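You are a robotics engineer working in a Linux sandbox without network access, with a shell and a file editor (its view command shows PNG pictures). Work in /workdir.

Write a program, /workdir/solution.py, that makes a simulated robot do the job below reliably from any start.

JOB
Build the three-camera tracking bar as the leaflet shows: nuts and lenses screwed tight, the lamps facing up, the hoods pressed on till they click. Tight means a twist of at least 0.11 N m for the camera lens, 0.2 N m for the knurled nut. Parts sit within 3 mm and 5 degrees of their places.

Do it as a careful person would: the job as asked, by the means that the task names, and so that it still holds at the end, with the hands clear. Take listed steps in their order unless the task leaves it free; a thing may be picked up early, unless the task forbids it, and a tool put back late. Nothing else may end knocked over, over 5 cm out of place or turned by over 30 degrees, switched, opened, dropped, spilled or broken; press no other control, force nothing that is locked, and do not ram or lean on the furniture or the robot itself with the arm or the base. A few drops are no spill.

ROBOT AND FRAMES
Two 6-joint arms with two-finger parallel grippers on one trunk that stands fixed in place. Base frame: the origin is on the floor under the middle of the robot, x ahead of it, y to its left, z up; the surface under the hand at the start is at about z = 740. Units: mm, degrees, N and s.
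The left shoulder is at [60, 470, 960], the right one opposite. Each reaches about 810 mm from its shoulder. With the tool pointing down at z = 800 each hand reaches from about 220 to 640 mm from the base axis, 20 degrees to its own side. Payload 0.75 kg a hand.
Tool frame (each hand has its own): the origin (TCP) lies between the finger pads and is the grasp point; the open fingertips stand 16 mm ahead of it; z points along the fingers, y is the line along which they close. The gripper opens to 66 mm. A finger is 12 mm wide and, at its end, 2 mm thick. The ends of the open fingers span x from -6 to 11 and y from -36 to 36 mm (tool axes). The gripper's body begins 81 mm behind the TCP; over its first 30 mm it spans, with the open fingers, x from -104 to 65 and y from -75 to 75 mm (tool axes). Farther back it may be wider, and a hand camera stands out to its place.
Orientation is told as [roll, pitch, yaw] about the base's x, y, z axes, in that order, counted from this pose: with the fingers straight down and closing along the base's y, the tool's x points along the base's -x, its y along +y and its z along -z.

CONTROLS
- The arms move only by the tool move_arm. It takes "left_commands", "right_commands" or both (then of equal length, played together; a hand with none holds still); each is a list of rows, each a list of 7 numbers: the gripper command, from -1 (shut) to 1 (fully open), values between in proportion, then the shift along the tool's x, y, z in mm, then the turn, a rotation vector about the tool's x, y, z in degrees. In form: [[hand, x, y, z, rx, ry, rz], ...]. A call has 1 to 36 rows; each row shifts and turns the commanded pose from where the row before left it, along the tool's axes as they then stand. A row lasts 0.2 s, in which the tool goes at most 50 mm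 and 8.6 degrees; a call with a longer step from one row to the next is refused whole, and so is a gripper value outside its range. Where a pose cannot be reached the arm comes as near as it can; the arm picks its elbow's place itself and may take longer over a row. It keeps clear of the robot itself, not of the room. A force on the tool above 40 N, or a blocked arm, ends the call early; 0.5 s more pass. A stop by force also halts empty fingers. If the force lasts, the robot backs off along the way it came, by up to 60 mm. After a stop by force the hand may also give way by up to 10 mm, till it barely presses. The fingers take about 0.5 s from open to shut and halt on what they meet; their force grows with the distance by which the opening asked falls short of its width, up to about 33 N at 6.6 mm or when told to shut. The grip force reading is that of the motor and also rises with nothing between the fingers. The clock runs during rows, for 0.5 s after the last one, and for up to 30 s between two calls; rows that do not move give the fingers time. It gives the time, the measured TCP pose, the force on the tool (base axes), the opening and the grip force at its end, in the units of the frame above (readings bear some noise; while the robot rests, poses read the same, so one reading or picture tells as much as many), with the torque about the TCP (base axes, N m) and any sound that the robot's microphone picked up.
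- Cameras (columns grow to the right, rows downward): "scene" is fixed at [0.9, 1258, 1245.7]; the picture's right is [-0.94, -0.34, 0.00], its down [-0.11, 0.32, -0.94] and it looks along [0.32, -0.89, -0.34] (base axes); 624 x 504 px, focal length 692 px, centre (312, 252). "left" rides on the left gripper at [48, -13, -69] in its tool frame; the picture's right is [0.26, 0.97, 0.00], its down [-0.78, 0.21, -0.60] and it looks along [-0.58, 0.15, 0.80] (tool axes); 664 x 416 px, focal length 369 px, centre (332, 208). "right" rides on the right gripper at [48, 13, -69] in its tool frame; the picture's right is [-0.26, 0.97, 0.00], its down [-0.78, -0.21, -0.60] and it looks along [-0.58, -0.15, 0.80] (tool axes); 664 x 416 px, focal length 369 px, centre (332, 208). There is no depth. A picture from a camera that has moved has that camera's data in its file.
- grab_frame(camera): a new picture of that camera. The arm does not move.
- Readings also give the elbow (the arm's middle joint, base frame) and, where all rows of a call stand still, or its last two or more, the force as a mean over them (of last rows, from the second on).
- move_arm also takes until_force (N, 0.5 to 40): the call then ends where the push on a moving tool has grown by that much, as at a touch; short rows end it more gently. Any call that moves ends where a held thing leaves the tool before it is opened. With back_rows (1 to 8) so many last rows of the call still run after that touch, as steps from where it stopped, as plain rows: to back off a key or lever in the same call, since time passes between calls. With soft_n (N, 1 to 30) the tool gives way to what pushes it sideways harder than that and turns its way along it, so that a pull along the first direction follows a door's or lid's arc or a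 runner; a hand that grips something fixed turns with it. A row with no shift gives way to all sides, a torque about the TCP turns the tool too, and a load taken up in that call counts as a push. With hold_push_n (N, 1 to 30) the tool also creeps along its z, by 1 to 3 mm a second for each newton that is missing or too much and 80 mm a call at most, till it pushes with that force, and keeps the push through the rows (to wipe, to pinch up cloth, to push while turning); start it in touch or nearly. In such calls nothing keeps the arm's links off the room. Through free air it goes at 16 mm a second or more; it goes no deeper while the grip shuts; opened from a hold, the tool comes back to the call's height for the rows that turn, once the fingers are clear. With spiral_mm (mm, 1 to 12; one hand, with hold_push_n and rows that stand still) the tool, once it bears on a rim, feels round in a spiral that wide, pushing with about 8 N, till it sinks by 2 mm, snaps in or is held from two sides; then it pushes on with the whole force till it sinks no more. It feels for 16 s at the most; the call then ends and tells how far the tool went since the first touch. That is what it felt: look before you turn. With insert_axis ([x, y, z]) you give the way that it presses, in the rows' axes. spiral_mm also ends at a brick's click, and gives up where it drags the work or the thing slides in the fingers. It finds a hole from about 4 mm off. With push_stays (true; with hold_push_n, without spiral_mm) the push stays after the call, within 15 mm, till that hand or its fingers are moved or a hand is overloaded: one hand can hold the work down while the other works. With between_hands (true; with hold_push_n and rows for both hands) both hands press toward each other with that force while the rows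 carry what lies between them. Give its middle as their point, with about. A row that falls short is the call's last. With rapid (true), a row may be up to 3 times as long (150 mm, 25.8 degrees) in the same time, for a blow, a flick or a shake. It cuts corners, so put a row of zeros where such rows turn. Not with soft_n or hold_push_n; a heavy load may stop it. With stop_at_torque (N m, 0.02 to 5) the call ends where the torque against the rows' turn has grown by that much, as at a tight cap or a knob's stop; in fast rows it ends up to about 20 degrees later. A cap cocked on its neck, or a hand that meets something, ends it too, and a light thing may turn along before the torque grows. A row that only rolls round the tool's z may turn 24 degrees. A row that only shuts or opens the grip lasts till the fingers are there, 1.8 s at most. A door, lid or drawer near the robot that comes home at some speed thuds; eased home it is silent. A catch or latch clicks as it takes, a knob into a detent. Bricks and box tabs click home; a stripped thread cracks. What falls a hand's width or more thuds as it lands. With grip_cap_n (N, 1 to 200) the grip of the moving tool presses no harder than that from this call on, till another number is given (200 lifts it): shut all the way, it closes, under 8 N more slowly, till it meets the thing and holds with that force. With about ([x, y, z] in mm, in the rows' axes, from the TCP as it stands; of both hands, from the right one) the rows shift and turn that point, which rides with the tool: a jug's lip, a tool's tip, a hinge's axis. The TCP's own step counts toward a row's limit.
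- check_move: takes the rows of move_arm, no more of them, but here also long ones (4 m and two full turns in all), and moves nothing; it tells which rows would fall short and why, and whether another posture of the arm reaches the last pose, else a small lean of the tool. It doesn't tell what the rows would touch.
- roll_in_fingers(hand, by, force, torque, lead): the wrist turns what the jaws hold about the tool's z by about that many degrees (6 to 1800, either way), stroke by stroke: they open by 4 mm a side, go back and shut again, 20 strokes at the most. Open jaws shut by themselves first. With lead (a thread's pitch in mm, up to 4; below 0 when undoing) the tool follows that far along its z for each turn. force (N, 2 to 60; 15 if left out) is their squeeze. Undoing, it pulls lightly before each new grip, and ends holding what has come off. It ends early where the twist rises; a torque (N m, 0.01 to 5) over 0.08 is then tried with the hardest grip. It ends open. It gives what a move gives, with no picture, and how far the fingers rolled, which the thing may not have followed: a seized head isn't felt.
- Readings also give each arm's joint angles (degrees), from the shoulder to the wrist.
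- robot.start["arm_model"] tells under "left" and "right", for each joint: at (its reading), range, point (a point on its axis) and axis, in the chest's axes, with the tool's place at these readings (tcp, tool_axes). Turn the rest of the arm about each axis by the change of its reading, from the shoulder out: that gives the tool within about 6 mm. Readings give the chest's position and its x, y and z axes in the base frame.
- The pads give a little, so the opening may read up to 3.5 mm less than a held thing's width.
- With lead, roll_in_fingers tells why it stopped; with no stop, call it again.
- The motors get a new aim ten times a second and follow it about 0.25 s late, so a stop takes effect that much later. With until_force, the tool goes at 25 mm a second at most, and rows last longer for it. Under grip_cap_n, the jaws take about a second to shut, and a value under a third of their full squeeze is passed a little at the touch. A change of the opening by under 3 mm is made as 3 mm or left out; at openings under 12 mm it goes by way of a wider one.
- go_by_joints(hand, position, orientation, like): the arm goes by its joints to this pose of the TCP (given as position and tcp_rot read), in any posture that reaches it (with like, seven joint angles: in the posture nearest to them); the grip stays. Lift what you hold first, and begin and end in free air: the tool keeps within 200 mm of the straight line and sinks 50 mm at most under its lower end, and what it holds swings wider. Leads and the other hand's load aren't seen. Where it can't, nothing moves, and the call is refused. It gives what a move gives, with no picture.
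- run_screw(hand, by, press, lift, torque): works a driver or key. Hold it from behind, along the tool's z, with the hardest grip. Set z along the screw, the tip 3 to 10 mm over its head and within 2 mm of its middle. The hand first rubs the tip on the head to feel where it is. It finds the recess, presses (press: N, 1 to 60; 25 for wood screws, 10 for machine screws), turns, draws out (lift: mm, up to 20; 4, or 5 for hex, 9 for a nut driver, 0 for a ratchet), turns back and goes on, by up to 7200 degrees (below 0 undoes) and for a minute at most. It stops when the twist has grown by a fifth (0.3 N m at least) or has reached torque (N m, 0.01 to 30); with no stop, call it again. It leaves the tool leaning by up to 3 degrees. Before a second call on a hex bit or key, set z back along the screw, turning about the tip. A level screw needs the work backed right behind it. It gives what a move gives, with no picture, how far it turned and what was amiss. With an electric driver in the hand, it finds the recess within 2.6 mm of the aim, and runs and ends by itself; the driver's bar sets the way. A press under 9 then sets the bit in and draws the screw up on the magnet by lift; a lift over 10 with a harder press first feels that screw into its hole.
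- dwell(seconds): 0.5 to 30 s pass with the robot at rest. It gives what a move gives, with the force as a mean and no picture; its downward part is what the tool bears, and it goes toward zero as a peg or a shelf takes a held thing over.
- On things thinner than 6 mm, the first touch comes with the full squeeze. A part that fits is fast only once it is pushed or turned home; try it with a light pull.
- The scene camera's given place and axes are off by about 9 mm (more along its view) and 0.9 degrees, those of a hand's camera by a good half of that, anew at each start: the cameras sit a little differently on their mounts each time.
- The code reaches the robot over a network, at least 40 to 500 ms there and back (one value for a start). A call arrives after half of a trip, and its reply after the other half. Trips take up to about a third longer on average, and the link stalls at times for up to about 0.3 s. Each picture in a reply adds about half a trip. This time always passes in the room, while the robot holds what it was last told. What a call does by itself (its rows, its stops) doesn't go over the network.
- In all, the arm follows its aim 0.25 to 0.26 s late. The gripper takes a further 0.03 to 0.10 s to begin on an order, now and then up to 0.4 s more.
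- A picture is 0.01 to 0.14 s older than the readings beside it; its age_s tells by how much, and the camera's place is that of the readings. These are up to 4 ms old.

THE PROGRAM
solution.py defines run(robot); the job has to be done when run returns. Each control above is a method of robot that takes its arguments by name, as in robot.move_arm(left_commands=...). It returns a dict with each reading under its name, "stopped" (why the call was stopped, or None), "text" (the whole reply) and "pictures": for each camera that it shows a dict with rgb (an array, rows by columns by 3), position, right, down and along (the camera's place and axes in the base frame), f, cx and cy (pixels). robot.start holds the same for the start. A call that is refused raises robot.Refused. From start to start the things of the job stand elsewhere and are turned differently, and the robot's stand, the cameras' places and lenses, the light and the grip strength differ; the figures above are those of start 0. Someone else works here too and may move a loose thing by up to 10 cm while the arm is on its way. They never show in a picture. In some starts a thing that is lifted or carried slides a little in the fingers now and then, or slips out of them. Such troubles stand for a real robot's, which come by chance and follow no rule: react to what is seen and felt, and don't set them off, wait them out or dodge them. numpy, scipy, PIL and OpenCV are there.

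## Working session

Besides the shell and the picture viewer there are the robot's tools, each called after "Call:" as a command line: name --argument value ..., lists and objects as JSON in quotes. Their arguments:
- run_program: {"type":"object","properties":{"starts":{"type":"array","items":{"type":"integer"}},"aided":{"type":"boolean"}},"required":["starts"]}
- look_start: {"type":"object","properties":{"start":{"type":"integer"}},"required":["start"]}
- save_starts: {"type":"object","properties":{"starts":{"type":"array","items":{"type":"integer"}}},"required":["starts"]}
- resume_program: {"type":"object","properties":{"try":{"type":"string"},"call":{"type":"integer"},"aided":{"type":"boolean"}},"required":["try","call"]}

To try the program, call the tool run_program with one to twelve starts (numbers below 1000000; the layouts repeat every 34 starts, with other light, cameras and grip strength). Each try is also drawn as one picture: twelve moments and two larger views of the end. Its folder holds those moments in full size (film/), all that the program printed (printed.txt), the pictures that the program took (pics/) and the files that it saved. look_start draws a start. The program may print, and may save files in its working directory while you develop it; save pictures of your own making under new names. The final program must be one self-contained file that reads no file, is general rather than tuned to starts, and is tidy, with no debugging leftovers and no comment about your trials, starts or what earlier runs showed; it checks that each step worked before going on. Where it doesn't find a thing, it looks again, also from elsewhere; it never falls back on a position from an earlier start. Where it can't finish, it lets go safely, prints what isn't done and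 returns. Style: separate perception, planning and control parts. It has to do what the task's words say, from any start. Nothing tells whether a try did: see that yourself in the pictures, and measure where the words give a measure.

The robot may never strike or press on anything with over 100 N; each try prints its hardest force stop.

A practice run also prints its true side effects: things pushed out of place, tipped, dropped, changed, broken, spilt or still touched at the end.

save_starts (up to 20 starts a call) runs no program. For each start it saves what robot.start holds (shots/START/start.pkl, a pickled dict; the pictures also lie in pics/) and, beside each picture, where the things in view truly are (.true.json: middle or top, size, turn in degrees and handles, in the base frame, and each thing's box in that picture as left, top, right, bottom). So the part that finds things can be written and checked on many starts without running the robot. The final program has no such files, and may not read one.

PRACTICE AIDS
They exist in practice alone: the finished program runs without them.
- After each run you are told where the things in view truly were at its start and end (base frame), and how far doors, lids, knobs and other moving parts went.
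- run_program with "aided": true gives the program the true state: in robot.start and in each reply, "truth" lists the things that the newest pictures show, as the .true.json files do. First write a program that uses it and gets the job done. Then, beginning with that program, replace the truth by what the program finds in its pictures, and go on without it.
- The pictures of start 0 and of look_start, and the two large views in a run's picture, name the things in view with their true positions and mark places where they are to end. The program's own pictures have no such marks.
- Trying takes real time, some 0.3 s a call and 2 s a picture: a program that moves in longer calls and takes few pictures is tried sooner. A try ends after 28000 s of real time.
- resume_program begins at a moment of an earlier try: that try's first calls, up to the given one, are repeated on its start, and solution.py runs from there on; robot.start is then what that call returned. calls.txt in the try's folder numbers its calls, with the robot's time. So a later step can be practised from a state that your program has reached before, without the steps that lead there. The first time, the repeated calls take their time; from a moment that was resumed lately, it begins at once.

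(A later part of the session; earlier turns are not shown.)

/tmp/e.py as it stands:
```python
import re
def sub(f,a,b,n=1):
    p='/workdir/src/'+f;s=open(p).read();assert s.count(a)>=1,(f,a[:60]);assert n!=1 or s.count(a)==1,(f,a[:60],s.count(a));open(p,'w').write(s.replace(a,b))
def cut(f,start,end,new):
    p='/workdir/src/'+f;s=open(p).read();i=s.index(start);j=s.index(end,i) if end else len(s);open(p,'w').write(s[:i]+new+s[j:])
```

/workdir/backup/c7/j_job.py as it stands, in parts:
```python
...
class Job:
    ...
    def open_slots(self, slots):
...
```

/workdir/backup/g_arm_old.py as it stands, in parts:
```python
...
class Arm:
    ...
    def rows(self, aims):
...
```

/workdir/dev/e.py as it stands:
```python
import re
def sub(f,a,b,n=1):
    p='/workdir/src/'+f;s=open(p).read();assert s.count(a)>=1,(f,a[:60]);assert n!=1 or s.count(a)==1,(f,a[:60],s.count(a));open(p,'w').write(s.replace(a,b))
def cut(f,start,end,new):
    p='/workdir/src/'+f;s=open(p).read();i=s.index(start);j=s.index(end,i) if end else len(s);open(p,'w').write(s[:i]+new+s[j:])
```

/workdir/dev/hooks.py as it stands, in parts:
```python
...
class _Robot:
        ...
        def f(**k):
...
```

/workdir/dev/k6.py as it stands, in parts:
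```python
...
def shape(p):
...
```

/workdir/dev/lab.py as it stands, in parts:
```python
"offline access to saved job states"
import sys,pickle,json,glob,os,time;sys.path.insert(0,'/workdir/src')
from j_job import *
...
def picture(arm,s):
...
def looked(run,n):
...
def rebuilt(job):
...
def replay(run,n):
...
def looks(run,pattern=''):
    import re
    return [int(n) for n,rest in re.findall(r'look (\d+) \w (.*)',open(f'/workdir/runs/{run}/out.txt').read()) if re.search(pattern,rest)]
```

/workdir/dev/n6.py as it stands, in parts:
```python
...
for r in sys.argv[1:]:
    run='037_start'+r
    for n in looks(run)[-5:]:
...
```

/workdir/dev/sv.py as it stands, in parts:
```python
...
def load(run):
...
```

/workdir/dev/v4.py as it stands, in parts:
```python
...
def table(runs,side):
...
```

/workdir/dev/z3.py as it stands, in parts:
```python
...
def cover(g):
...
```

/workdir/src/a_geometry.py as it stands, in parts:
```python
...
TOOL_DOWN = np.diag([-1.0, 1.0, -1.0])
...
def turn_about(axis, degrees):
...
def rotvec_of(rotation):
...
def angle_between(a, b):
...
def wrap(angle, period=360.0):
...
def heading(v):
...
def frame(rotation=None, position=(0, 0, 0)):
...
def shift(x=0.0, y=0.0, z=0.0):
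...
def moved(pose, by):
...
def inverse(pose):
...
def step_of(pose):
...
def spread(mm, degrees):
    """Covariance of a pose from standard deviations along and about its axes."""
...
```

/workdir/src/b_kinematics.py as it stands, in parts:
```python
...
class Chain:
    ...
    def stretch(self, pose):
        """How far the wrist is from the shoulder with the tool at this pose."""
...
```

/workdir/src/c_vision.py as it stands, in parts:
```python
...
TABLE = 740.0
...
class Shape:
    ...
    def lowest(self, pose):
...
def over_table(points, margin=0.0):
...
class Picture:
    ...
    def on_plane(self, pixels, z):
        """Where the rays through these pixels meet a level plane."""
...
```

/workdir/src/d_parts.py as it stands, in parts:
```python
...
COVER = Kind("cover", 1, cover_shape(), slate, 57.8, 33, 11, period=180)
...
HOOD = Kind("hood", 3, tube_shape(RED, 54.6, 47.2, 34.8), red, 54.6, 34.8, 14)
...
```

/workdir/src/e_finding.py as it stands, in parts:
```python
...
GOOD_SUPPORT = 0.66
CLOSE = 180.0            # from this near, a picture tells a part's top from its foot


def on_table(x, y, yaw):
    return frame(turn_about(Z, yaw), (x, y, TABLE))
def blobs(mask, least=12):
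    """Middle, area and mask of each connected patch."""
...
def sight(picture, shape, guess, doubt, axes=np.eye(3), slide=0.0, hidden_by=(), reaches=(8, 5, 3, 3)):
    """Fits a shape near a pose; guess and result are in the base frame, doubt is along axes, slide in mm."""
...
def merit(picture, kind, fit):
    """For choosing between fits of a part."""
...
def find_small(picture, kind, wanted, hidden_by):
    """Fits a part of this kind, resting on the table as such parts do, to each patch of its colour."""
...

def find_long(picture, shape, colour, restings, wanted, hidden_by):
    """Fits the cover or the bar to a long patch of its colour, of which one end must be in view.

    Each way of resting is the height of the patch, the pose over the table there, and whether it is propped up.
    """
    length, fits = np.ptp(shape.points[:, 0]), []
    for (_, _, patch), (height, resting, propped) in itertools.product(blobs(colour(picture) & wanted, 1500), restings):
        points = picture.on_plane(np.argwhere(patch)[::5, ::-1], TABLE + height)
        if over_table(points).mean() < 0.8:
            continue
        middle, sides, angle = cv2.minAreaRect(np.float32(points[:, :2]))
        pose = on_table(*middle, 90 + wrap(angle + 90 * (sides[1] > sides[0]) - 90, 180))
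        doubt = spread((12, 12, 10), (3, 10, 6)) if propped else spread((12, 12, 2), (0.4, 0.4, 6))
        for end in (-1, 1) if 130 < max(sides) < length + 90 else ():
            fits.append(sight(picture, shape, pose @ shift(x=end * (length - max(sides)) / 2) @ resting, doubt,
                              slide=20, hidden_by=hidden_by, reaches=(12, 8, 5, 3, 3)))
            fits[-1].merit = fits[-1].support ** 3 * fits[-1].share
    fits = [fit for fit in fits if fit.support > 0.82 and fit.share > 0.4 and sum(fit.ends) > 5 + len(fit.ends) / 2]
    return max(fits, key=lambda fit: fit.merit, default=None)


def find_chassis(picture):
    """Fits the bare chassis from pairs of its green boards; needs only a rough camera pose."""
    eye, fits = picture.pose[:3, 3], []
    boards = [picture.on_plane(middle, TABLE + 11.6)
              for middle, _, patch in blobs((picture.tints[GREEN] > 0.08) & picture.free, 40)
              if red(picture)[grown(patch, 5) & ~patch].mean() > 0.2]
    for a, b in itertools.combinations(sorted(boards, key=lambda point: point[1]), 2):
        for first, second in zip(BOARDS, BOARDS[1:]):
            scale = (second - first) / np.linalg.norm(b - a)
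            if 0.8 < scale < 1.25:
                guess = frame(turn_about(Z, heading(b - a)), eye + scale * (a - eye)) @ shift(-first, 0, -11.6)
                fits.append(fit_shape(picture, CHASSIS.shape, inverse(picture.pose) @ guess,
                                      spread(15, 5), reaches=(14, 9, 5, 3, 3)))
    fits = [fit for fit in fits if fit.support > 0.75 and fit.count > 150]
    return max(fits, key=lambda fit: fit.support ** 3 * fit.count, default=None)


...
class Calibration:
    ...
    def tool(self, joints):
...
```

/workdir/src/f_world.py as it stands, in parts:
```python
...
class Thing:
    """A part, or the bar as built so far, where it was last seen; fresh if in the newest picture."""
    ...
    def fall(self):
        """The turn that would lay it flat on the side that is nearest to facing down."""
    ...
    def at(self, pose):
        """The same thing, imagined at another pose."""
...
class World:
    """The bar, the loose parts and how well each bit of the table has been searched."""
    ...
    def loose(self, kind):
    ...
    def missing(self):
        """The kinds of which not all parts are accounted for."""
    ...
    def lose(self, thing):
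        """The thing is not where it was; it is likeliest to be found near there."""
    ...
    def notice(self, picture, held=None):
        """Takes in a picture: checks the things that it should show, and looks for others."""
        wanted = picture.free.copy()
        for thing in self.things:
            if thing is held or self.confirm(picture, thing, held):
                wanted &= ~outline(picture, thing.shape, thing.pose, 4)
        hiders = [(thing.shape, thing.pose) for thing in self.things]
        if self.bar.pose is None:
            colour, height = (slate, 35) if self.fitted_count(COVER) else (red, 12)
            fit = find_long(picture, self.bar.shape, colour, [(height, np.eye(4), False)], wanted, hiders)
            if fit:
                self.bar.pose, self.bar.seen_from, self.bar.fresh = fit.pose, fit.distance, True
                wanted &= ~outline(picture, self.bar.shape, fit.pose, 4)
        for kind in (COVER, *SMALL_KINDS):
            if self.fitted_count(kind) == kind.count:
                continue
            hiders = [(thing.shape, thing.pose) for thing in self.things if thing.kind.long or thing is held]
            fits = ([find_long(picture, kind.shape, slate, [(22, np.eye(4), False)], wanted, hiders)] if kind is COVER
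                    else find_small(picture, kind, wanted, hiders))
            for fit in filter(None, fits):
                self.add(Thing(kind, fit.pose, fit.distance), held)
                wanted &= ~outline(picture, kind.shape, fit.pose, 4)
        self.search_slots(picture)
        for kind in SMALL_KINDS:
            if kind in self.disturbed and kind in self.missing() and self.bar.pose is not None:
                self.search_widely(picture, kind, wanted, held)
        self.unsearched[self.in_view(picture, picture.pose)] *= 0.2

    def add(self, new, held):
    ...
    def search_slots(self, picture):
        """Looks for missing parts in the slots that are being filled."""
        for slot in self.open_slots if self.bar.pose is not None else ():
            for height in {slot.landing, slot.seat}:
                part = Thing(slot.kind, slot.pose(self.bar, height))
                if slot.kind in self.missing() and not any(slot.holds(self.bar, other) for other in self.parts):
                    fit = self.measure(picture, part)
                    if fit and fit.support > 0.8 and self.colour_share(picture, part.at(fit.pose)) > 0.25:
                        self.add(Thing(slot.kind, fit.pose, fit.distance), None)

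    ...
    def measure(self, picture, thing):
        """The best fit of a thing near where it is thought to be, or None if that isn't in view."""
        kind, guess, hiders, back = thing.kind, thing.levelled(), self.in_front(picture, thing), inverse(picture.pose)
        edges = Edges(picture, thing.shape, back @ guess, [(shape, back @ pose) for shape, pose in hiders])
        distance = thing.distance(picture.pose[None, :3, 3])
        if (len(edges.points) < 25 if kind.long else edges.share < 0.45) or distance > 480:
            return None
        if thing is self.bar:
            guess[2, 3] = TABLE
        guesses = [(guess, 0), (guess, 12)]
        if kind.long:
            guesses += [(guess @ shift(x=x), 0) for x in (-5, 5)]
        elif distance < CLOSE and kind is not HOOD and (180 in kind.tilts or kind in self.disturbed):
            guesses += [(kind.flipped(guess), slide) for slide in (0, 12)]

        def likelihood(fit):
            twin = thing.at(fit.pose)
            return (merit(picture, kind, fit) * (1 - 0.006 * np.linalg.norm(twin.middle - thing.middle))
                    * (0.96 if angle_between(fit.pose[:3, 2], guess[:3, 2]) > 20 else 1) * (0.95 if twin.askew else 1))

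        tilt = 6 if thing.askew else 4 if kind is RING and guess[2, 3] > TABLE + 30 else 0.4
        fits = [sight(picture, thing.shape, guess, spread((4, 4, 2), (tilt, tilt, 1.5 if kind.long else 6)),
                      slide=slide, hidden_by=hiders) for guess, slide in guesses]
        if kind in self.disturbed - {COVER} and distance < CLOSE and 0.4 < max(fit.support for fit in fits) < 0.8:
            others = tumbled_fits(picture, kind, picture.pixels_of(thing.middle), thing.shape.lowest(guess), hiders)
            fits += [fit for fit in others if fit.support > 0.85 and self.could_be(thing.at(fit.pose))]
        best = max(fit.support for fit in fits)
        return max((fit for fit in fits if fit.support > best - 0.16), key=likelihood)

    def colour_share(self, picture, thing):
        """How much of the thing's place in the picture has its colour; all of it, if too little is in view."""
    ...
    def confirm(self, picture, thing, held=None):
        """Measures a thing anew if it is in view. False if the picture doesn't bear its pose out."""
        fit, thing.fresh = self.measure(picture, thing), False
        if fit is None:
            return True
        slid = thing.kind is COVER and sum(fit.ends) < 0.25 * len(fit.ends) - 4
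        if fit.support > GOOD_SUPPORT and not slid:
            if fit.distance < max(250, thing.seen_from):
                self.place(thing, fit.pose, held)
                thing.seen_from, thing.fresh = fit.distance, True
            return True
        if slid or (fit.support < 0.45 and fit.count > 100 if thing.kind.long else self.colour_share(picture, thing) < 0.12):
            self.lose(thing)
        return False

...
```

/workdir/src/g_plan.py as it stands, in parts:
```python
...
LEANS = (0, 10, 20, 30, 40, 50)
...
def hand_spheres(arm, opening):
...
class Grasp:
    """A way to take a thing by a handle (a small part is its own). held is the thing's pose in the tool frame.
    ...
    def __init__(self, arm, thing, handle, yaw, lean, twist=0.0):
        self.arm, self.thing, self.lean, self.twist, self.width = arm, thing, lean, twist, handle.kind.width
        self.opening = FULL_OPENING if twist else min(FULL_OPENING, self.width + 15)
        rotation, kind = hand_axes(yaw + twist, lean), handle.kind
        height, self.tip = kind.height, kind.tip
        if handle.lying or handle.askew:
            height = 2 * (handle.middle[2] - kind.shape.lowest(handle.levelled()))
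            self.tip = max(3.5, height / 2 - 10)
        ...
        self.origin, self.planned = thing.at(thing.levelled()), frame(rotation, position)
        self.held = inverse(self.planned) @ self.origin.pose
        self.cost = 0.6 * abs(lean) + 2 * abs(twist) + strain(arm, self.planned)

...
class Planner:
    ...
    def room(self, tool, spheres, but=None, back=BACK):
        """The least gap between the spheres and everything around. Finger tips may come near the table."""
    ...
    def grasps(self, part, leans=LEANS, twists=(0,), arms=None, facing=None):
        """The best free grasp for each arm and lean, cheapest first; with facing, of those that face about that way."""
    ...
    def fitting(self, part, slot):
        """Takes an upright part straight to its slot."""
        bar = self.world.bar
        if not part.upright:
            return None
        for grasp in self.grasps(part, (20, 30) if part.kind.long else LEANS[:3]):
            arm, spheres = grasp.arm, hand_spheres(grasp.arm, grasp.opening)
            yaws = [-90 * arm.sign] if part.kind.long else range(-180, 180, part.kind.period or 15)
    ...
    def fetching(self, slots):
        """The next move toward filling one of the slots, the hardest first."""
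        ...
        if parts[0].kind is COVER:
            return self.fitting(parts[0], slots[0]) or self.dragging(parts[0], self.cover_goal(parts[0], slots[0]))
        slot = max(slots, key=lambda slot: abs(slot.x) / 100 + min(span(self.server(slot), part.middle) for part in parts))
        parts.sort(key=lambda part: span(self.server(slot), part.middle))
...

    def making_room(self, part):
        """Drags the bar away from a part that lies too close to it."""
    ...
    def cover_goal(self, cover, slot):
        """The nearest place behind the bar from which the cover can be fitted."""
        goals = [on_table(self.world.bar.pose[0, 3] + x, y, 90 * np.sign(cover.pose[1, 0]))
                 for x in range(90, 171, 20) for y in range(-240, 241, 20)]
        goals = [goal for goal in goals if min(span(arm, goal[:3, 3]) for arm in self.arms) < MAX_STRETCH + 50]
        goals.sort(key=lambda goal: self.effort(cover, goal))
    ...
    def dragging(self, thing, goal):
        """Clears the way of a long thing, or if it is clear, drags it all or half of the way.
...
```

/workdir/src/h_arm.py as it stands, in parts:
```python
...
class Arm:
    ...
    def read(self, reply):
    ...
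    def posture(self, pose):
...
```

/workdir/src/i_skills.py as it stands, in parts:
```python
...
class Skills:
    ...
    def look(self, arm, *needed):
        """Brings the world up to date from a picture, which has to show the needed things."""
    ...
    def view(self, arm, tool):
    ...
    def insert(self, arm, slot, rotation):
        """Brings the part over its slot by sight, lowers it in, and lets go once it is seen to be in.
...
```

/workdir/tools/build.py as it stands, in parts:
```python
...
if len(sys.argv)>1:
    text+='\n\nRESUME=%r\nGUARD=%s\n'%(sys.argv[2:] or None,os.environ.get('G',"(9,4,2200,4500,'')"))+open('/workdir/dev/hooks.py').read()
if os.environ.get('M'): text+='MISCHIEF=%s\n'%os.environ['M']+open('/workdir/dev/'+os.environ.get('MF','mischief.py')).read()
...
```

```bash
cd /workdir && cat > /tmp/ed.py <<'EOF'
import sys;sys.path.insert(0,'/workdir/dev')
from e import *
cut('e_finding.py','def find_long(','def find_chassis(','''def long_fits(picture, shape, colour, height, wanted, hidden_by, resting=np.eye(4), propped=False):
    """Fits of the cover or the bar to long patches of its colour at that height. One end must be in view."""
    length = np.ptp(shape.points[:, 0])
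    doubt = spread((12, 12, 10), (3, 10, 6)) if propped else spread((12, 12, 2), (0.4, 0.4, 6))
    for _, _, patch in blobs(colour(picture) & wanted, 1500):
        points = picture.on_plane(np.argwhere(patch)[::5, ::-1], TABLE + height)
        middle, sides, angle = cv2.minAreaRect(np.float32(points[:, :2]))
        pose = on_table(*middle, 90 + wrap(angle + 90 * (sides[1] > sides[0]) - 90, 180))
        for end in (-1, 1) if over_table(points).mean() > 0.8 and 130 < max(sides) < length + 90 else ():
            fit = sight(picture, shape, pose @ shift(x=end * (length - max(sides)) / 2) @ resting, doubt,
                        slide=20, hidden_by=hidden_by, reaches=(12, 8, 5, 3, 3))
            if fit.share > 0.4 and sum(fit.ends) > 5 + len(fit.ends) / 2:
                yield fit


def find_long(picture, shape, colour, height, wanted, hidden_by):
    """Finds the cover or the bar standing on the table."""
    fits = [fit for fit in long_fits(picture, shape, colour, height, wanted, hidden_by) if fit.support > 0.82]
    return max(fits, key=lambda fit: fit.support ** 3 * fit.share, default=None)


def find_fallen_cover(picture, wanted, hidden_by):
    """Finds the cover on any of its long sides, or propped on the bar. Only its holes tell these apart."""
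    fits = []
    for roll, height in ((0, 16.5), (180, 19), (90, 29), (-90, 29), (20, 27), (-20, 27), (24, 43), (-24, 43)):
        resting, propped = frame(turn_about(X, roll), height * Z) @ shift(z=-COVER.height / 2), roll % 90 > 0
        fits += [fit for fit in long_fits(picture, COVER.shape, slate, height + 5, wanted, hidden_by, resting, propped)
                 if fit.support > 0.75 and fit.lengthwise > 45 and (angle_between(fit.pose[:3, 2], Z) > 9 or not propped)]
    return max(fits, key=lambda fit: merit(picture, COVER, fit), default=None)


''')
sub('f_world.py','[(height, np.eye(4), False)]','height')
sub('f_world.py','''            fits = ([find_long(picture, kind.shape, slate, [(22, np.eye(4), False)], wanted, hiders)] if kind is COVER
                    else find_small(picture, kind, wanted, hiders))
''','''            if kind is COVER:
                fits = [kind in self.disturbed and find_fallen_cover(picture, wanted, hiders)
                        or find_long(picture, kind.shape, slate, 22, wanted, hiders)]
            else:
                fits = find_small(picture, kind, wanted, hiders)
''')
sub('f_world.py','''        elif distance < CLOSE and kind is not HOOD and (180''','''        if distance < CLOSE and kind is not HOOD and (180''')
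sub('f_world.py','''        if slid or (fit.support < 0.45 and fit.count > 100 if thing.kind.long else self.colour_share(picture, thing) < 0.12):
            self.lose(thing)
''','''        if thing.kind.long:
            gone = slid or fit.support < 0.45 and fit.count > 100 and COVER not in self.missing()
        else:
            gone = self.colour_share(picture, thing) < 0.12
        if gone:
            self.lose(thing)
''')
sub('g_plan.py','''        if handle.lying or handle.askew:
''','''        if (handle.lying or handle.askew) and not kind.long:
''')
sub('g_plan.py','''        self.held = inverse(self.planned) @ self.origin.pose
''','''        if handle.askew and kind.long:
            self.planned = frame(handle.fall.T, handle.middle) @ moved(self.planned, -handle.middle)
        self.held = inverse(self.planned) @ self.origin.pose
''')
sub('g_plan.py','''        """Takes an upright part straight to its slot."""
        bar = self.world.bar
        if not part.upright:
            return None
        for grasp in self.grasps(part, (20, 30) if part.kind.long else LEANS[:3]):
''','''        """Takes an upright part, or the cover if it is only propped up, straight to its slot."""
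        bar, propped = self.world.bar, part.kind.long and part.askew and part.tilt < 45
        if not (part.upright or propped):
            return None
        for grasp in self.grasps(part, LEANS[2:] if propped else LEANS[2:4] if part.kind.long else LEANS[:3]):
''')
sub('g_plan.py','''            return self.fitting(parts[0], slots[0]) or self.dragging(parts[0], self.cover_goal(parts[0], slots[0]))
''','''            return self.fetching_cover(parts[0], slots[0])
''')
sub('g_plan.py','''    def making_room(self, part):''','''    def fetching_cover(self, cover, slot):
        move = self.fitting(cover, slot)
        return move or (self.dragging(cover, self.cover_goal(cover, slot)) if cover.upright else None)

    def making_room(self, part):''')
EOF
python /tmp/ed.py && cat > dev/n7.py <<'EOF'
"find the cover after drops in run 037 (every look after a drop, cover forgotten)"
from lab import *
import re
for r in sys.argv[1:]:
    run='037_start'+r;txt=open(f'/workdir/runs/{run}/out.txt').read()
    first=int(re.findall(r'look (\d+)',txt[txt.index('DROP'):])[0])
    for n in [n for n in looks(run) if n>=first]:
        job,arm,needed,s=looked(run,n);rebuilt(job);w=job.world
        if job.skills.holder: continue
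        pic=arm.look()
        T=[t for t in job.truth if 'cover' in t['name']]
        if not T: continue
        T=T[0];hid=[(w.bar.shape,w.bar.pose)] if w.bar.pose is not None else []
        t0=time.process_time();a=find_fallen_cover(pic,pic.free,hid);dt=time.process_time()-t0;b=find_long(pic,COVER.shape,slate,22,pic.free,hid)
        def d(f):
            if not f: return '-'
            t=Thing(COVER,f.pose);e=np.linalg.norm(t.middle-T['centre']);return f"{'ok ' if e<9 and abs(t.tilt-T['tilt'])<6 else 'BAD'} s{f.support:.2f} lw{f.lengthwise:.0f} e{e:.0f} t{t.tilt:.0f} d{f.distance:.0f}"
        print(r,n,'T',T['centre'][2],T['tilt'],'bar' if hid else 'nobar','|',d(a),'|',d(b),f'{dt:.1f}s',flush=True)
EOF
cd dev && (python n7.py 114 115 117 121 122 > /tmp/a.txt & python n7.py 123 124 125 126 127 > /tmp/b.txt; wait; cat /tmp/a.txt /tmp/b.txt)
```

```text
114 180 T 758.0 0 bar | ok  s0.96 lw77 e5 t0 d347 | ok  s0.96 lw77 e5 t0 d346 0.7s
114 183 T 758.0 0 bar | - | - 1.8s
114 196 T 758.0 180 bar | - | - 0.6s
114 198 T 758.0 180 bar | ok  s0.87 lw88 e4 t180 d325 | - 0.8s
114 200 T 758.0 180 bar | - | - 0.6s
114 202 T 758.0 180 bar | - | BAD s0.84 lw19 e4 t0 d396 0.7s
114 204 T 758.0 180 bar | - | - 0.6s
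115 173 T 758.0 0 bar | - | - 0.7s
115 175 T 758.0 0 bar | ok  s0.83 lw50 e8 t0 d368 | ok  s0.85 lw46 e8 t0 d367 0.7s
115 178 T 758.0 0 bar | - | - 0.0s
115 190 T 758.0 0 bar | - | - 0.3s
115 193 T 758.0 0 bar | - | - 2.6s
115 205 T 758.0 180 bar | ok  s0.89 lw114 e7 t180 d308 | - 0.8s
115 207 T 758.0 180 bar | - | - 0.7s
115 209 T 758.0 180 bar | ok  s0.89 lw69 e7 t180 d332 | BAD s0.82 lw55 e7 t0 d335 1.3s
115 211 T 758.0 180 bar | - | BAD s0.84 lw14 e7 t0 d368 0.7s
115 213 T 758.0 180 bar | - | - 0.6s
117 194 T 758.0 0 bar | ok  s0.96 lw74 e5 t0 d353 | ok  s0.95 lw73 e5 t0 d352 0.7s
117 196 T 758.0 0 bar | - | - 0.3s
117 209 T 758.0 0 bar | - | - 0.0s
117 212 T 758.0 0 bar | - | - 2.5s
117 227 T 785.0 26 bar | - | - 0.7s
117 229 T 785.0 26 bar | - | - 0.9s
117 231 T 785.0 26 nobar | - | - 0.7s
117 233 T 785.0 26 nobar | ok  s0.89 lw58 e3 t27 d266 | - 0.6s
117 236 T 785.0 26 nobar | ok  s0.88 lw76 e4 t27 d295 | - 0.5s
121 275 T 758.0 0 bar | ok  s0.94 lw62 e5 t0 d380 | ok  s0.94 lw62 e5 t0 d380 0.7s
121 277 T 758.0 0 bar | - | - 2.6s
121 293 T 758.0 0 bar | ok  s0.93 lw85 e4 t0 d282 | ok  s0.93 lw85 e4 t0 d282 0.8s
121 295 T 758.0 0 bar | - | - 2.4s
121 309 T 758.0 0 bar | - | - 0.7s
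121 311 T 758.0 0 bar | - | ok  s0.86 lw44 e6 t0 d383 1.1s
121 313 T 758.0 0 bar | - | - 2.3s
121 327 T 758.0 0 bar | - | BAD s0.85 lw23 e11 t0 d259 0.9s
121 330 T 758.0 0 bar | - | - 2.7s
121 345 T 758.0 0 bar | - | ok  s0.86 lw26 e9 t0 d257 1.0s
121 348 T 758.0 0 bar | - | - 0.0s
121 361 T 758.0 0 bar | - | - 0.3s
121 363 T 758.0 0 bar | - | - 2.2s
121 443 T 769.0 0 bar | - | - 0.7s
122 192 T 784.0 21 bar | - | - 0.6s
122 194 T 784.0 21 nobar | - | - 0.8s
122 196 T 784.0 21 nobar | - | - 0.5s
122 198 T 784.0 21 nobar | BAD s0.89 lw56 e9 t21 d298 | - 0.6s
122 200 T 784.0 21 nobar | ok  s0.90 lw76 e8 t21 d242 | - 0.6s
123 192 T 758.0 0 bar | ok  s0.93 lw65 e3 t0 d266 | ok  s0.93 lw65 e3 t0 d266 0.7s
123 194 T 758.0 0 bar | - | - 0.9s
123 204 T 758.0 0 bar | - | - 0.0s
123 207 T 758.0 0 bar | - | - 2.6s
123 225 T 767.0 19 bar | ok  s0.92 lw52 e3 t20 d226 | - 0.9s
123 227 T 767.0 19 bar | ok  s0.91 lw118 e3 t19 d261 | - 0.9s
123 230 T 767.0 19 bar | - | - 0.6s
123 232 T 767.0 19 bar | ok  s0.90 lw96 e4 t20 d259 | - 0.8s
123 234 T 767.0 19 bar | - | - 0.7s
124 166 T 784.0 20 bar | - | - 0.6s
124 168 T 784.0 20 nobar | - | - 1.0s
124 170 T 784.0 20 nobar | ok  s0.89 lw80 e7 t21 d244 | - 0.6s
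124 172 T 784.0 20 nobar | - | - 0.6s
124 174 T 784.0 20 nobar | ok  s0.93 lw115 e8 t21 d255 | - 0.6s
125 243 T 758.0 0 bar | ok  s0.94 lw100 e9 t0 d298 | ok  s0.94 lw100 e9 t0 d298 0.8s
125 246 T 758.0 0 bar | - | - 2.4s
125 258 T 758.0 180 bar | ok  s0.87 lw102 e8 t180 d272 | - 0.8s
125 260 T 758.0 180 bar | - | - 0.7s
125 262 T 758.0 180 bar | ok  s0.89 lw65 e6 t180 d306 | BAD s0.85 lw27 e7 t0 d310 0.7s
125 264 T 758.0 180 bar | - | - 0.7s
125 266 T 758.0 180 bar | ok  s0.90 lw76 e8 t180 d268 | BAD s0.85 lw28 e9 t0 d271 0.8s
126 218 T 758.0 0 bar | ok  s0.95 lw80 e6 t0 d315 | ok  s0.95 lw80 e6 t0 d315 0.8s
126 220 T 758.0 0 bar | - | - 2.4s
126 232 T 758.0 0 bar | ok  s0.95 lw85 e6 t0 d319 | ok  s0.95 lw85 e6 t0 d319 0.7s
126 234 T 758.0 0 bar | - | - 2.3s
126 248 T 758.0 0 bar | ok  s0.96 lw93 e6 t0 d314 | ok  s0.96 lw93 e6 t0 d314 0.7s
126 250 T 758.0 0 bar | - | - 2.3s
126 264 T 781.0 31 bar | - | - 1.2s
126 267 T 781.0 31 nobar | - | - 0.6s
126 269 T 781.0 31 nobar | BAD s0.80 lw52 e9 t32 d241 | - 0.6s
126 271 T 781.0 31 nobar | - | - 0.6s
126 273 T 781.0 31 nobar | - | - 0.8s
127 195 T 758.0 0 bar | ok  s0.88 lw124 e8 t0 d282 | ok  s0.88 lw124 e8 t0 d282 0.8s
127 197 T 758.0 0 bar | - | - 0.6s
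127 208 T 758.0 0 bar | - | - 0.3s
127 211 T 758.0 0 bar | - | - 2.5s
127 224 T 758.0 0 bar | BAD s0.96 lw63 e9 t0 d348 | BAD s0.96 lw63 e9 t0 d348 0.8s
127 226 T 758.0 0 bar | - | - 2.3s
127 238 T 767.0 20 bar | - | - 0.7s
127 240 T 767.0 20 bar | ok  s0.91 lw121 e9 t20 d235 | - 1.0s
127 242 T 767.0 20 bar | - | - 0.7s
127 244 T 767.0 20 bar | - | - 0.6s
127 246 T 767.0 20 bar | ok  s0.91 lw63 e8 t20 d226 | - 0.9s
```

```bash
cd /workdir && grep -h -A1 "DROP" runs/037_start*/out.txt | grep -v '^--' | cut -c1-150 | paste - - | sed -E "s/LANDED.*\('cover'/ cover/" | cut -c1-140
```

```text
  DROP row 5/16 [ 89.4 -89.8  95.7]	   cover, [535.0, 65.0, 758.0], 90.0, 0), ('camera', [430.0, 110.0, 769.0], -180.0, 0), ('came
  DROP row 12/16 [ 0.6 -6.9 88.6]	   cover, [596.0, -3.0, 758.0], 96.0, 180), ('camera', [430.0, 110.0, 769.0], 180.0, 0), ('cam
  DROP row 10/15 [  0.9 -15.9  89.8]	   cover, [508.0, 62.0, 758.0], -91.0, 0), ('camera', [442.0, -119.0, 769.0], 90.0, 0), ('camer
  DROP row 10/13 [-3.2 -5.6 90.5]	   cover, [570.0, 41.0, 758.0], -94.0, 180), ('camera', [442.0, -119.0, 769.0], 89.0, 0), ('cam
  DROP row 5/16 [103.2 -86.4  83.6]	   cover, [540.0, 79.0, 758.0], -91.0, 0), ('camera', [438.0, 118.0, 769.0], 89.0, 0), ('camer
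  DROP row 12/14 [ 0.5 -2.5 85.6]	   cover, [454.0, -42.0, 785.0], -91.0, 26), ('camera', [438.0, 118.0, 770.0], 89.0, 0), ('cam
  DROP row 8/17 [ 26.9 -95.5  93.9]	   cover, [577.0, 107.0, 758.0], -89.0, 0), ('camera', [435.0, 35.0, 769.0], 91.0, 0), ('camera
  DROP row 11/16 [  0.1 -20.6  91.1]	   cover, [514.0, 66.0, 758.0], -89.0, 0), ('camera', [435.0, 35.0, 769.0], 91.0, 0), ('camera'
  DROP row 6/13 [  9.7 -48.8  89.1]	   cover, [517.0, 66.0, 758.0], -90.0, 0), ('camera', [435.0, 35.0, 769.0], 91.0, 0), ('camera'
  DROP row 5/13 [ 17.6 -64.4  90.4]	   cover, [513.0, 70.0, 758.0], -90.0, 0), ('camera', [435.0, 35.0, 769.0], 91.0, 0), ('camera'
  DROP row 3/13 [ 33.  -79.6  87.6]	   cover, [498.0, 73.0, 758.0], -89.0, 0), ('camera', [435.0, 35.0, 769.0], 91.0, 0), ('camera'
  DROP row 11/13 [-0.4 -4.5 87.7]	   cover, [446.0, 41.0, 784.0], -91.0, 21), ('camera', [431.0, -121.0, 769.0], -2.0, 0), ('came
  DROP row 5/17 [ 108.  -112.3   91.1]	   cover, [564.0, 99.0, 758.0], -90.0, 0), ('camera', [459.0, -200.0, 769.0], -175.0, 0), ('ca
  DROP row 10/14 [ 2.1 -4.4 89.1]	   cover, [509.0, -47.0, 767.0], -87.0, 19), ('camera', [459.0, -200.0, 769.0], -175.0, 0), ('
  DROP row 12/14 [ 1.2 -2.3 90.5]	   cover, [442.0, -44.0, 784.0], -90.0, 20), ('camera', [430.0, 110.0, 769.0], -90.0, 0), ('ca
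  DROP row 11/19 [ 44.1 -58.3  88.9]	   cover, [534.0, 47.0, 758.0], -91.0, 0), ('camera', [433.0, 115.0, 769.0], 0.0, 0), ('camera
  DROP row 13/15 [-0.3 -4.3 86.9]	   cover, [526.0, -28.0, 758.0], -94.0, 180), ('camera', [433.0, 115.0, 769.0], 0.0, 0), ('cam
  DROP row 7/16 [ -8.5 -92.   91.3]	   cover, [574.0, 131.0, 758.0], -89.0, 0), ('camera', [440.0, 118.0, 769.0], 91.0, 0), ('came
  DROP row 4/16 [   6.1 -130.6   87.4]	   cover, [572.0, 133.0, 758.0], -89.0, 0), ('camera', [440.0, 118.0, 769.0], 91.0, 0), ('came
  DROP row 5/16 [   3.  -115.1   92.4]	   cover, [567.0, 136.0, 758.0], -90.0, 0), ('camera', [440.0, 118.0, 769.0], 91.0, 0), ('came
  DROP row 14/15 [-1.8 -1.6 87.5]	   cover, [450.0, 119.0, 781.0], -88.0, 31), ('camera', [440.0, 118.0, 769.0], 91.0, 0), ('cam
  DROP row 9/15 [-23.5 -24.5  90.1]	   cover, [520.0, -41.0, 758.0], 92.0, 0), ('camera', [443.0, 192.0, 769.0], -180.0, 0), ('came
  DROP row 4/15 [-91.1 -81.8  86.5]	   cover, [526.0, -66.0, 758.0], 90.0, 0), ('camera', [443.0, 192.0, 769.0], -180.0, 0), ('came
  DROP row 10/15 [ -7.9 -12.6  92.5]	   cover, [501.0, -17.0, 767.0], 89.0, 20), ('camera', [443.0, 192.0, 769.0], -180.0, 0), ('cam
```

```bash
cd /workdir/dev && cat > n8.py <<'EOF'
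"plan on the propped cover states of run 037"
from lab import *
for r in sys.argv[1:]:
    run='037_start'+r;ns=looks(run)[-5:]
    job,arm,needed,s=looked(run,ns[0]);rebuilt(job);w=job.world
    for n in ns:
        j2,a2,_,s=looked(run,n);pic=a2.look();w.notice(pic);job.truth=j2.truth
        c=w.loose(COVER);print(r,n,'bar',w.bar.pose is not None,[(t.middle,round(t.tilt)) for t in c],[k.name for k in w.missing()])
    if c and w.bar.pose is not None:
        m=job.planner.fetching(w.open_slots)
        print('   move',m and (m.grasp.arm.side,m.grasp.lean,round(m.grasp.cost),m.slot is not None,m.grasp.held[:3,3],np.degrees(rotvec_of(TOOL_DOWN@m.grasp.held[:3,:3]))))
EOF
(python n8.py 117 122 123 114 115 > /tmp/a.txt & python n8.py 124 126 127 125 > /tmp/b.txt; wait; cat /tmp/a.txt /tmp/b.txt)
```

```text
117 227 bar True [] ['cover']
117 229 bar True [] ['cover']
117 231 bar True [] ['cover']
117 233 bar True [(array([453.5, -43. , 782.1]), 27)] []
117 236 bar True [(array([453.5, -43. , 782.1]), 27)] []
   move ('right', 30, 31, True, array([14.3, -0. , 26.9]), array([ 0. , 30. ,  0.1]))
122 192 bar True [] ['cover']
122 194 bar True [] ['cover']
122 196 bar True [(array([444.3,  36. , 767.6]), 0)] []
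122 198 bar True [(array([438.7,  45.5, 780.9]), 21)] []
122 200 bar True [(array([439.1,  44. , 781.9]), 21)] []
   move ('left', 20, 26, True, array([10.8, -0. , 28.3]), array([ 31.2,   0. , 177.2]))
123 225 bar True [(array([507.1, -45.7, 764.6]), 19)] []
123 227 bar True [(array([507.1, -45.7, 764.6]), 19)] []
123 230 bar True [(array([507.1, -45.7, 764.6]), 19)] []
123 232 bar True [(array([507.1, -45.7, 764.6]), 19)] []
123 234 bar True [(array([506.7, -44.4, 765.3]), 19)] []
   move None
114 196 bar True [] ['cover']
114 198 bar True [(array([597.8,  -7. , 757.6]), 180)] []
114 200 bar True [(array([597.8,  -7. , 757.6]), 180)] []
114 202 bar True [(array([597.8,  -7. , 757.6]), 180)] []
114 204 bar True [(array([597.8,  -7. , 757.6]), 180)] []
   move None
115 205 bar True [(array([562.8,  42. , 758.1]), 180)] []
115 207 bar True [(array([562.8,  42. , 758.1]), 180)] []
115 209 bar True [(array([562.8,  42. , 758.1]), 180)] []
115 211 bar True [(array([562.8,  42. , 758.1]), 180)] []
115 213 bar True [(array([562.8,  42. , 758.1]), 180)] []
   move None
124 166 bar True [] ['cover']
124 168 bar True [] ['cover']
124 170 bar True [(array([438.5, -50. , 782.6]), 21)] []
124 172 bar True [(array([438.5, -50. , 782.6]), 21)] []
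124 174 bar True [(array([438.2, -50.5, 783.2]), 21)] []
   move ('right', 30, 20, True, array([14.3, -0. , 26.9]), array([-0., 30., -0.]))
126 264 bar True [] ['cover']
126 267 bar True [] ['cover']
126 269 bar True [(array([441.6, 115.6, 783.1]), 32)] []
126 271 bar True [(array([444. , 119.4, 780.5]), 31)] []
126 273 bar True [(array([444.2, 120. , 781.1]), 31)] []
   move ('left', 20, 40, True, array([10.8,  0. , 28.3]), array([ 31.3,   0. , 177.2]))
127 238 bar True [] ['cover']
127 240 bar True [(array([495.3, -10.8, 765.1]), 20)] []
127 242 bar True [(array([495.3, -10.8, 765.1]), 20)] []
127 244 bar True [(array([495.3, -10.8, 765.1]), 20)] []
127 246 bar True [(array([495.7, -11.4, 765.2]), 20)] []
   move None
125 258 bar True [(array([529. , -20.1, 758.4]), 180)] []
125 260 bar True [(array([529. , -20.1, 758.4]), 180)] []
125 262 bar True [(array([529. , -20.1, 758.4]), 180)] []
125 264 bar True [(array([529. , -20.1, 758.4]), 180)] []
125 266 bar True [(array([528.1, -20.6, 757.9]), 180)] []
   move None
```

```bash
cd /workdir/dev && cat > n9.py <<'EOF'
from lab import *
for r in ('123','127'):
    run='037_start'+r;ns=looks(run)[-5:]
    job,arm,needed,s=looked(run,ns[0]);rebuilt(job);w=job.world;P=job.planner
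    for n in ns:
        j2,a2,_,s=looked(run,n);pic=a2.look();w.notice(pic)
    c=w.loose(COVER)[0];print(r,c.middle,w.bar.middle,c.shape.lowest(c.pose))
    for arm in job.rig.arms:
        for lean in (20,30,40,50):
            for side in (-90,90):
                g=Grasp(arm,c,c,heading(c.pose[:3,1])+side,lean)
                if arm.chain.stretch(g.planned)<640: print('  ',arm.side,lean,side,'stretch',round(arm.chain.stretch(g.planned)),round(arm.chain.stretch(g.planned@shift(z=-45))),'room',round(P.room(g.planned,hand_spheres(arm,66),c),1),arm.posture(g.planned) is not None)
    m=P.dragging(c,P.cover_goal(c,w.open_slots[0]));print(m and (m.grasp.arm.side,m.grasp.thing.kind.name,m.grasp.lean,m.drags,m.grasp.thing.at(m.tool@m.grasp.held).middle))
run='037_start122';job,arm,needed,s=looked(run,192);rebuilt(job);w=job.world
j2,a2,_,s=looked(run,196);pic=a2.look();w.confirm(pic,w.bar);slot=w.open_slots[0];f=w.measure(pic,Thing(COVER,slot.pose(w.bar,11)));print(f.support,f.lengthwise,f.count,f.share,f.distance,sum(f.ends),len(f.ends))
EOF
python n9.py; grep -h "look.*cover.*rel\|rel " ../runs/037_start12[1-3]/out.txt | head -5
```

```text
123 [506.7 -44.4 765.3] [446.6 -38.3 747.8] 739.9837886265638
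   left 40 90 stretch 623 611 room 5.4 False
   left 50 90 stretch 601 585 room 4.7 False
   right 20 -90 stretch 631 636 room 6.8 False
   right 30 -90 stretch 610 611 room 6.4 False
   right 40 -90 stretch 592 588 room 5.5 False
   right 50 -90 stretch 575 568 room 4.7 True
('left', 'cover', 20, True, array([536.6, -60. , 766.1]))
127 [495.7 -11.4 765.2] [438.8  37.4 747.2] 738.8828484543892
   left 30 90 stretch 628 626 room 16.1 False
   left 40 90 stretch 606 598 room 16.1 False
   left 50 90 stretch 586 573 room 9.7 False
   right 20 -90 stretch 637 640 room 16.1 False
   right 30 -90 stretch 614 612 room 14.6 False
   right 40 -90 stretch 592 585 room 10.0 False
   right 50 -90 stretch 573 561 room 7.3 True
('right', 'cover', 10, True, array([528.8, -60. , 766.1]))
0.8315884103275644 19.75891118302426 233.51145444750597 0.666095890410959 299.06098294182055 0 0
         rel [-155.8    0.5   42. ] tilt 1.1 yaw -0.23 T [-157.     0.5] 42.0 held [ 0.9  0.2 29.3] open 33.1
         rel [-159.4    0.1   24.5] tilt 0.6 yaw -0.24 T [-160.     0.9] 25.0 held [ 0.9  0.4 29.3] open 33.1
         rel [-159.8    0.6   10.7] tilt 0.8 yaw -0.04 T [-161.     0.8] 11.0 held [ 0.7  0.5 29.3] open 33.1
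         rel [-160.1    0.9   12.3] tilt 0.4 yaw -0.14 T [-161.     0.7] 11.0
         rel [163.1   0.3  39.8] tilt 0.8 yaw -0.28 T [163.   -0.5] 39.0 held [ 5.2 -0.2 30.3] open 33.1
```

```bash
cd /workdir && cat > /tmp/ed.py <<'EOF'
import sys;sys.path.insert(0,'/workdir/dev')
from e import *
sub('e_finding.py','''its foot

''','''its foot
HOLES_SEEN = 45.0        # a fit of the cover with this much lengthwise support has found its holes

''')
sub('e_finding.py','''                 if fit.support > 0.75 and fit.lengthwise > 45 and (angle_between(fit.pose[:3, 2], Z) > 9 or not propped)]
    return max(fits, key=lambda fit: merit(picture, COVER, fit), default=None)
''','''                 if not propped or angle_between(fit.pose[:3, 2], Z) > 9]
    return max((fit for fit in fits if fit.support > 0.75 and fit.lengthwise > HOLES_SEEN),
               key=lambda fit: merit(picture, COVER, fit), default=None)
''')
sub('f_world.py','''                    if fit and fit.support > 0.8 and self.colour_share(picture, part.at(fit.pose)) > 0.25:
''','''                    if (fit and fit.support > 0.8 and self.colour_share(picture, part.at(fit.pose)) > 0.25
                            and (slot.kind is not COVER or fit.lengthwise > HOLES_SEEN)):
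''')
sub('g_plan.py','''        move = self.fitting(cover, slot)
        return move or (self.dragging(cover, self.cover_goal(cover, slot)) if cover.upright else None)
''','''        """Fits the cover, or drags it to where that can be done, unless it has fallen over or hangs on the bar."""
        move = self.fitting(cover, slot)
        if move is None and cover.tilt < 45 and cover.shape.lowest(cover.pose) < TABLE + 7:
            move = self.dragging(cover, self.cover_goal(cover, slot))
        return move
''')
sub('g_plan.py','''        """The nearest place behind the bar from which the cover can be fitted."""
        goals = [on_table(self.world.bar.pose[0, 3] + x, y, 90 * np.sign(cover.pose[1, 0]))
                 for x in range(90, 171, 20) for y in range(-240, 241, 20)]
''','''        """The nearest place on its own side of the bar from which the cover can be fitted."""
        bar_x = self.world.bar.pose[0, 3]
        goals = [on_table(bar_x + x, y, 90 * np.sign(cover.pose[1, 0])) for y in range(-240, 241, 20)
                 for x in (range(90, 171, 20) if cover.middle[0] > bar_x else [-85])]
''')
EOF
python /tmp/ed.py && cd dev && (python n8.py 122 123 > /tmp/a.txt & python n8.py 127 126 > /tmp/b.txt; wait; cat /tmp/a.txt /tmp/b.txt); cat m4.py; ls ../runs/035_start*/looks | head -3; ls -d ../runs/03[4-7]*
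```

```text
122 192 bar True [] ['cover']
122 194 bar True [] ['cover']
122 196 bar True [] ['cover']
122 198 bar True [(array([438.7,  45.5, 780.9]), 21)] []
122 200 bar True [(array([439.1,  44. , 781.9]), 21)] []
   move ('left', 20, 26, True, array([10.8, -0. , 28.3]), array([ 31.2,   0. , 177.2]))
123 225 bar True [(array([507.1, -45.7, 764.6]), 19)] []
123 227 bar True [(array([507.1, -45.7, 764.6]), 19)] []
123 230 bar True [(array([507.1, -45.7, 764.6]), 19)] []
123 232 bar True [(array([507.1, -45.7, 764.6]), 19)] []
123 234 bar True [(array([506.7, -44.4, 765.3]), 19)] []
   move ('left', 20, -137, False, array([  15.3, -190. ,   40.5]), array([15.7, 15.7, 89. ]))
127 238 bar True [] ['cover']
127 240 bar True [(array([495.3, -10.8, 765.1]), 20)] []
127 242 bar True [(array([495.3, -10.8, 765.1]), 20)] []
127 244 bar True [(array([495.3, -10.8, 765.1]), 20)] []
127 246 bar True [(array([495.7, -11.4, 765.2]), 20)] []
   move ('right', 10, -180, False, array([  9.2, 190. ,  41.6]), array([ 7.8,  7.9, 89.7]))
126 264 bar True [] ['cover']
126 267 bar True [] ['cover']
126 269 bar True [(array([441.6, 115.6, 783.1]), 32)] []
126 271 bar True [(array([444. , 119.4, 780.5]), 31)] []
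126 273 bar True [(array([444.2, 120. , 781.1]), 31)] []
   move ('left', 20, 40, True, array([10.8,  0. , 28.3]), array([ 31.3,   0. , 177.2]))
"bar-relative errors of the needed part: replay STEP-th looks; cached per hypothesis for tuning"
from lab import *
import re
out,step=sys.argv[1],int(sys.argv[2]);rows=[]
for run in sys.argv[3:]:
    for n in looks(run,'chassis.* ; ')[::step]:
        j0,*_=looked(run,n)
        if j0.world.bar.pose is None: continue
        job,arm,needed,s=looked(run,n);rebuilt(job);w=job.world;b0=w.bar.pose.copy();part=needed[-1]
        w.parts=[p for p in w.parts if p is part or w.bar.distance(p.middle[None])<60]
        import f_world,i_skills,e_finding
        fits=[]
        def spy(*a,**k):
            f=e_finding.sight(*a,**k);f.shape=a[1];fits.append(f);return f
        f_world.sight=i_skills.sight=spy;f_world.find_small=lambda *a:[];f_world.find_long=lambda *a:None;w.disturbed=set()
        try: job.skills.look(arm,*needed)
        except Setback: continue
        T=truth_of(job,part);B=truth_of(job,w.bar)
        if T is None or B is None or B['tilt']>1: continue
        hyp=[]
        for f in fits:
            if f.shape is w.bar.shape:
                d=(part.middle-f.pose[:3,3])-(np.array(T['centre'])-[*B['centre'][:2],740])
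                hyp.append(dict(e=f.pose[:3,:3].T@d,support=f.support,count=f.count,lengthwise=getattr(f,'lengthwise',0),moved=np.linalg.norm(f.pose[:3,3]-b0[:3,3]),chosen=f.pose is w.bar.pose))
        rows.append((run,n,part.kind.name,hyp))
pickle.dump(rows,open(out,'wb'));print(len(rows))
../runs/035_start60/looks:
105.pkl
107.pkl
../runs/034_start34
../runs/034_start39
../runs/034_start41
../runs/034_start45
../runs/034_start48
../runs/034_start50
../runs/034_start51
../runs/034_start52
../runs/034_start60
../runs/034_start64
../runs/034_start65
../runs/034_start67
../runs/035_start60
../runs/035_start67
../runs/035_start69
../runs/035_start70
../runs/035_start71
../runs/035_start72
../runs/035_start74
../runs/035_start76
../runs/035_start77
../runs/035_start78
../runs/035_start80
../runs/035_start81
../runs/036_start102
../runs/036_start103
../runs/036_start104
../runs/036_start105
../runs/036_start106
../runs/036_start107
../runs/036_start108
../runs/036_start109
../runs/036_start110
../runs/036_start111
../runs/036_start112
../runs/036_start113
../runs/037_start114
../runs/037_start115
../runs/037_start117
../runs/037_start121
../runs/037_start122
../runs/037_start123
../runs/037_start124
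../runs/037_start125
../runs/037_start126
../runs/037_start127
```

```bash
cd /workdir/dev && sed -i "s#sys.path.insert(0,'/workdir/src')#sys.path.insert(0,os.environ.get('SRC','/workdir/src'))#" lab.py && cat > p1.py <<'EOF'
"dump fits of the long things on logged looks (SRC picks the code); DIST=1 marks the cover as disturbed"
from lab import *
import f_world
out,step,pat=sys.argv[1],int(sys.argv[2]),sys.argv[3];rows={}
f_world.find_small=lambda *a:[];World.search_widely=lambda *a:None
for run in sys.argv[4:]:
    for n in looks(run,pat)[::step]:
        if os.environ.get('DIST'):
            import lab
            _r=lab.__dict__.setdefault('_r',lab.rebuilt)
            lab.rebuilt=lambda j:(_r(j),j.world.disturbed.add(COVER))[0]
        job,arm,needed,s,err,fits=replay(run,n)
        rows[run,n]=(err,{t.kind.name:(t.pose,t.fit.support,t.fit.lengthwise) for t in job.world.things if t.kind.long and t.fit is not None})
pickle.dump(rows,open(out,'wb'));print(len(rows))
EOF
cat > p2.py <<'EOF'
from lab import *
A,B=(pickle.load(open(f,'rb')) for f in sys.argv[1:3]);d={}
for k in A:
    if k not in B: continue
    if A[k][0]!=B[k][0] or A[k][1].keys()!=B[k][1].keys(): print(k,A[k][0],list(A[k][1]),'->',B[k][0],list(B[k][1]))
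    for name in A[k][1].keys()&B[k][1].keys():
        a,b=A[k][1][name],B[k][1][name];st=step_of(inverse(a[0])@b[0]);d.setdefault(name,[]).append((np.linalg.norm(st[:3]),a[1],b[1]))
        if np.linalg.norm(st[:3])>1 or b[1]<a[1]-.05: print(k,name,st[:3],np.degrees(st[3:]),f'{a[1]:.2f} {b[1]:.2f} lw {a[2]:.0f} {b[2]:.0f}')
for name,v in d.items(): v=np.array(v);print(name,len(v),np.round(v.mean(0),3).tolist(),np.round(v.min(0),3).tolist())
EOF
R="035_start60 035_start69 035_start70 035_start71 035_start72 035_start76 035_start77 035_start78 035_start80 035_start81"
time (SRC=/workdir/backup/c12b python p1.py /tmp/A.pkl 1 'cover' $R & python p1.py /tmp/B.pkl 1 'cover' $R; wait); python p2.py /tmp/A.pkl /tmp/B.pkl
time (SRC=/workdir/backup/c12b python p1.py /tmp/C.pkl 4 'chassis.*(nut|lens|ring|hood)' $R & python p1.py /tmp/D.pkl 4 'chassis.*(nut|lens|ring|hood)' $R; wait); python p2.py /tmp/C.pkl /tmp/D.pkl
```

```text
67
67
cover 67 [0.001, 0.95, 0.95] [0.0, 0.882, 0.882]
chassis 56 [0.078, 0.926, 0.921] [0.0, 0.704, 0.704]
151
151
chassis 151 [0.001, 0.952, 0.952] [0.0, 0.735, 0.735]
real	0m27.430s
user	0m52.334s
sys	0m0.507s

real	1m39.631s
user	3m10.284s
sys	0m1.965s
```

```bash
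cd /workdir/dev && R1="035_start60 035_start69 035_start70 035_start71 035_start72 035_start76 035_start77 035_start78 035_start80 035_start81"; R2="037_start114 037_start115 037_start117 037_start121 037_start122 037_start123 037_start124 037_start125 037_start126 037_start127"
time (DIST=1 python p1.py /tmp/E.pkl 1 'cover' $R1 & (DIST=1 python p1.py /tmp/F.pkl 1 'cover' $R2; ) ; wait); SRC=/workdir/backup/c12b python p1.py /tmp/G.pkl 1 'cover' $R2;  python p2.py /tmp/A.pkl /tmp/E.pkl; python p2.py /tmp/G.pkl /tmp/F.pkl
```

```text
55
67
55
cover 67 [0.001, 0.95, 0.95] [0.0, 0.882, 0.882]
chassis 56 [0.078, 0.926, 0.921] [0.0, 0.704, 0.704]
('037_start121', 415) chassis [-0.8 -0.4 -1. ] [ 0.1 -0.1  0.1] 0.92 0.93 lw 16 15
('037_start121', 426) chassis [-0.5 -0.7 -1.5] [-0.  -0.2  0.1] 0.85 0.83 lw 19 14
('037_start121', 432) chassis [-2.6 -0.5 -1.2] [ 0.1 -0.1  0.1] 0.85 0.89 lw 10 11
cover 55 [0.0, 0.924, 0.924] [0.0, 0.832, 0.832]
chassis 38 [0.199, 0.857, 0.858] [0.0, 0.666, 0.666]
real	0m27.191s
user	0m50.629s
sys	0m0.606s
```

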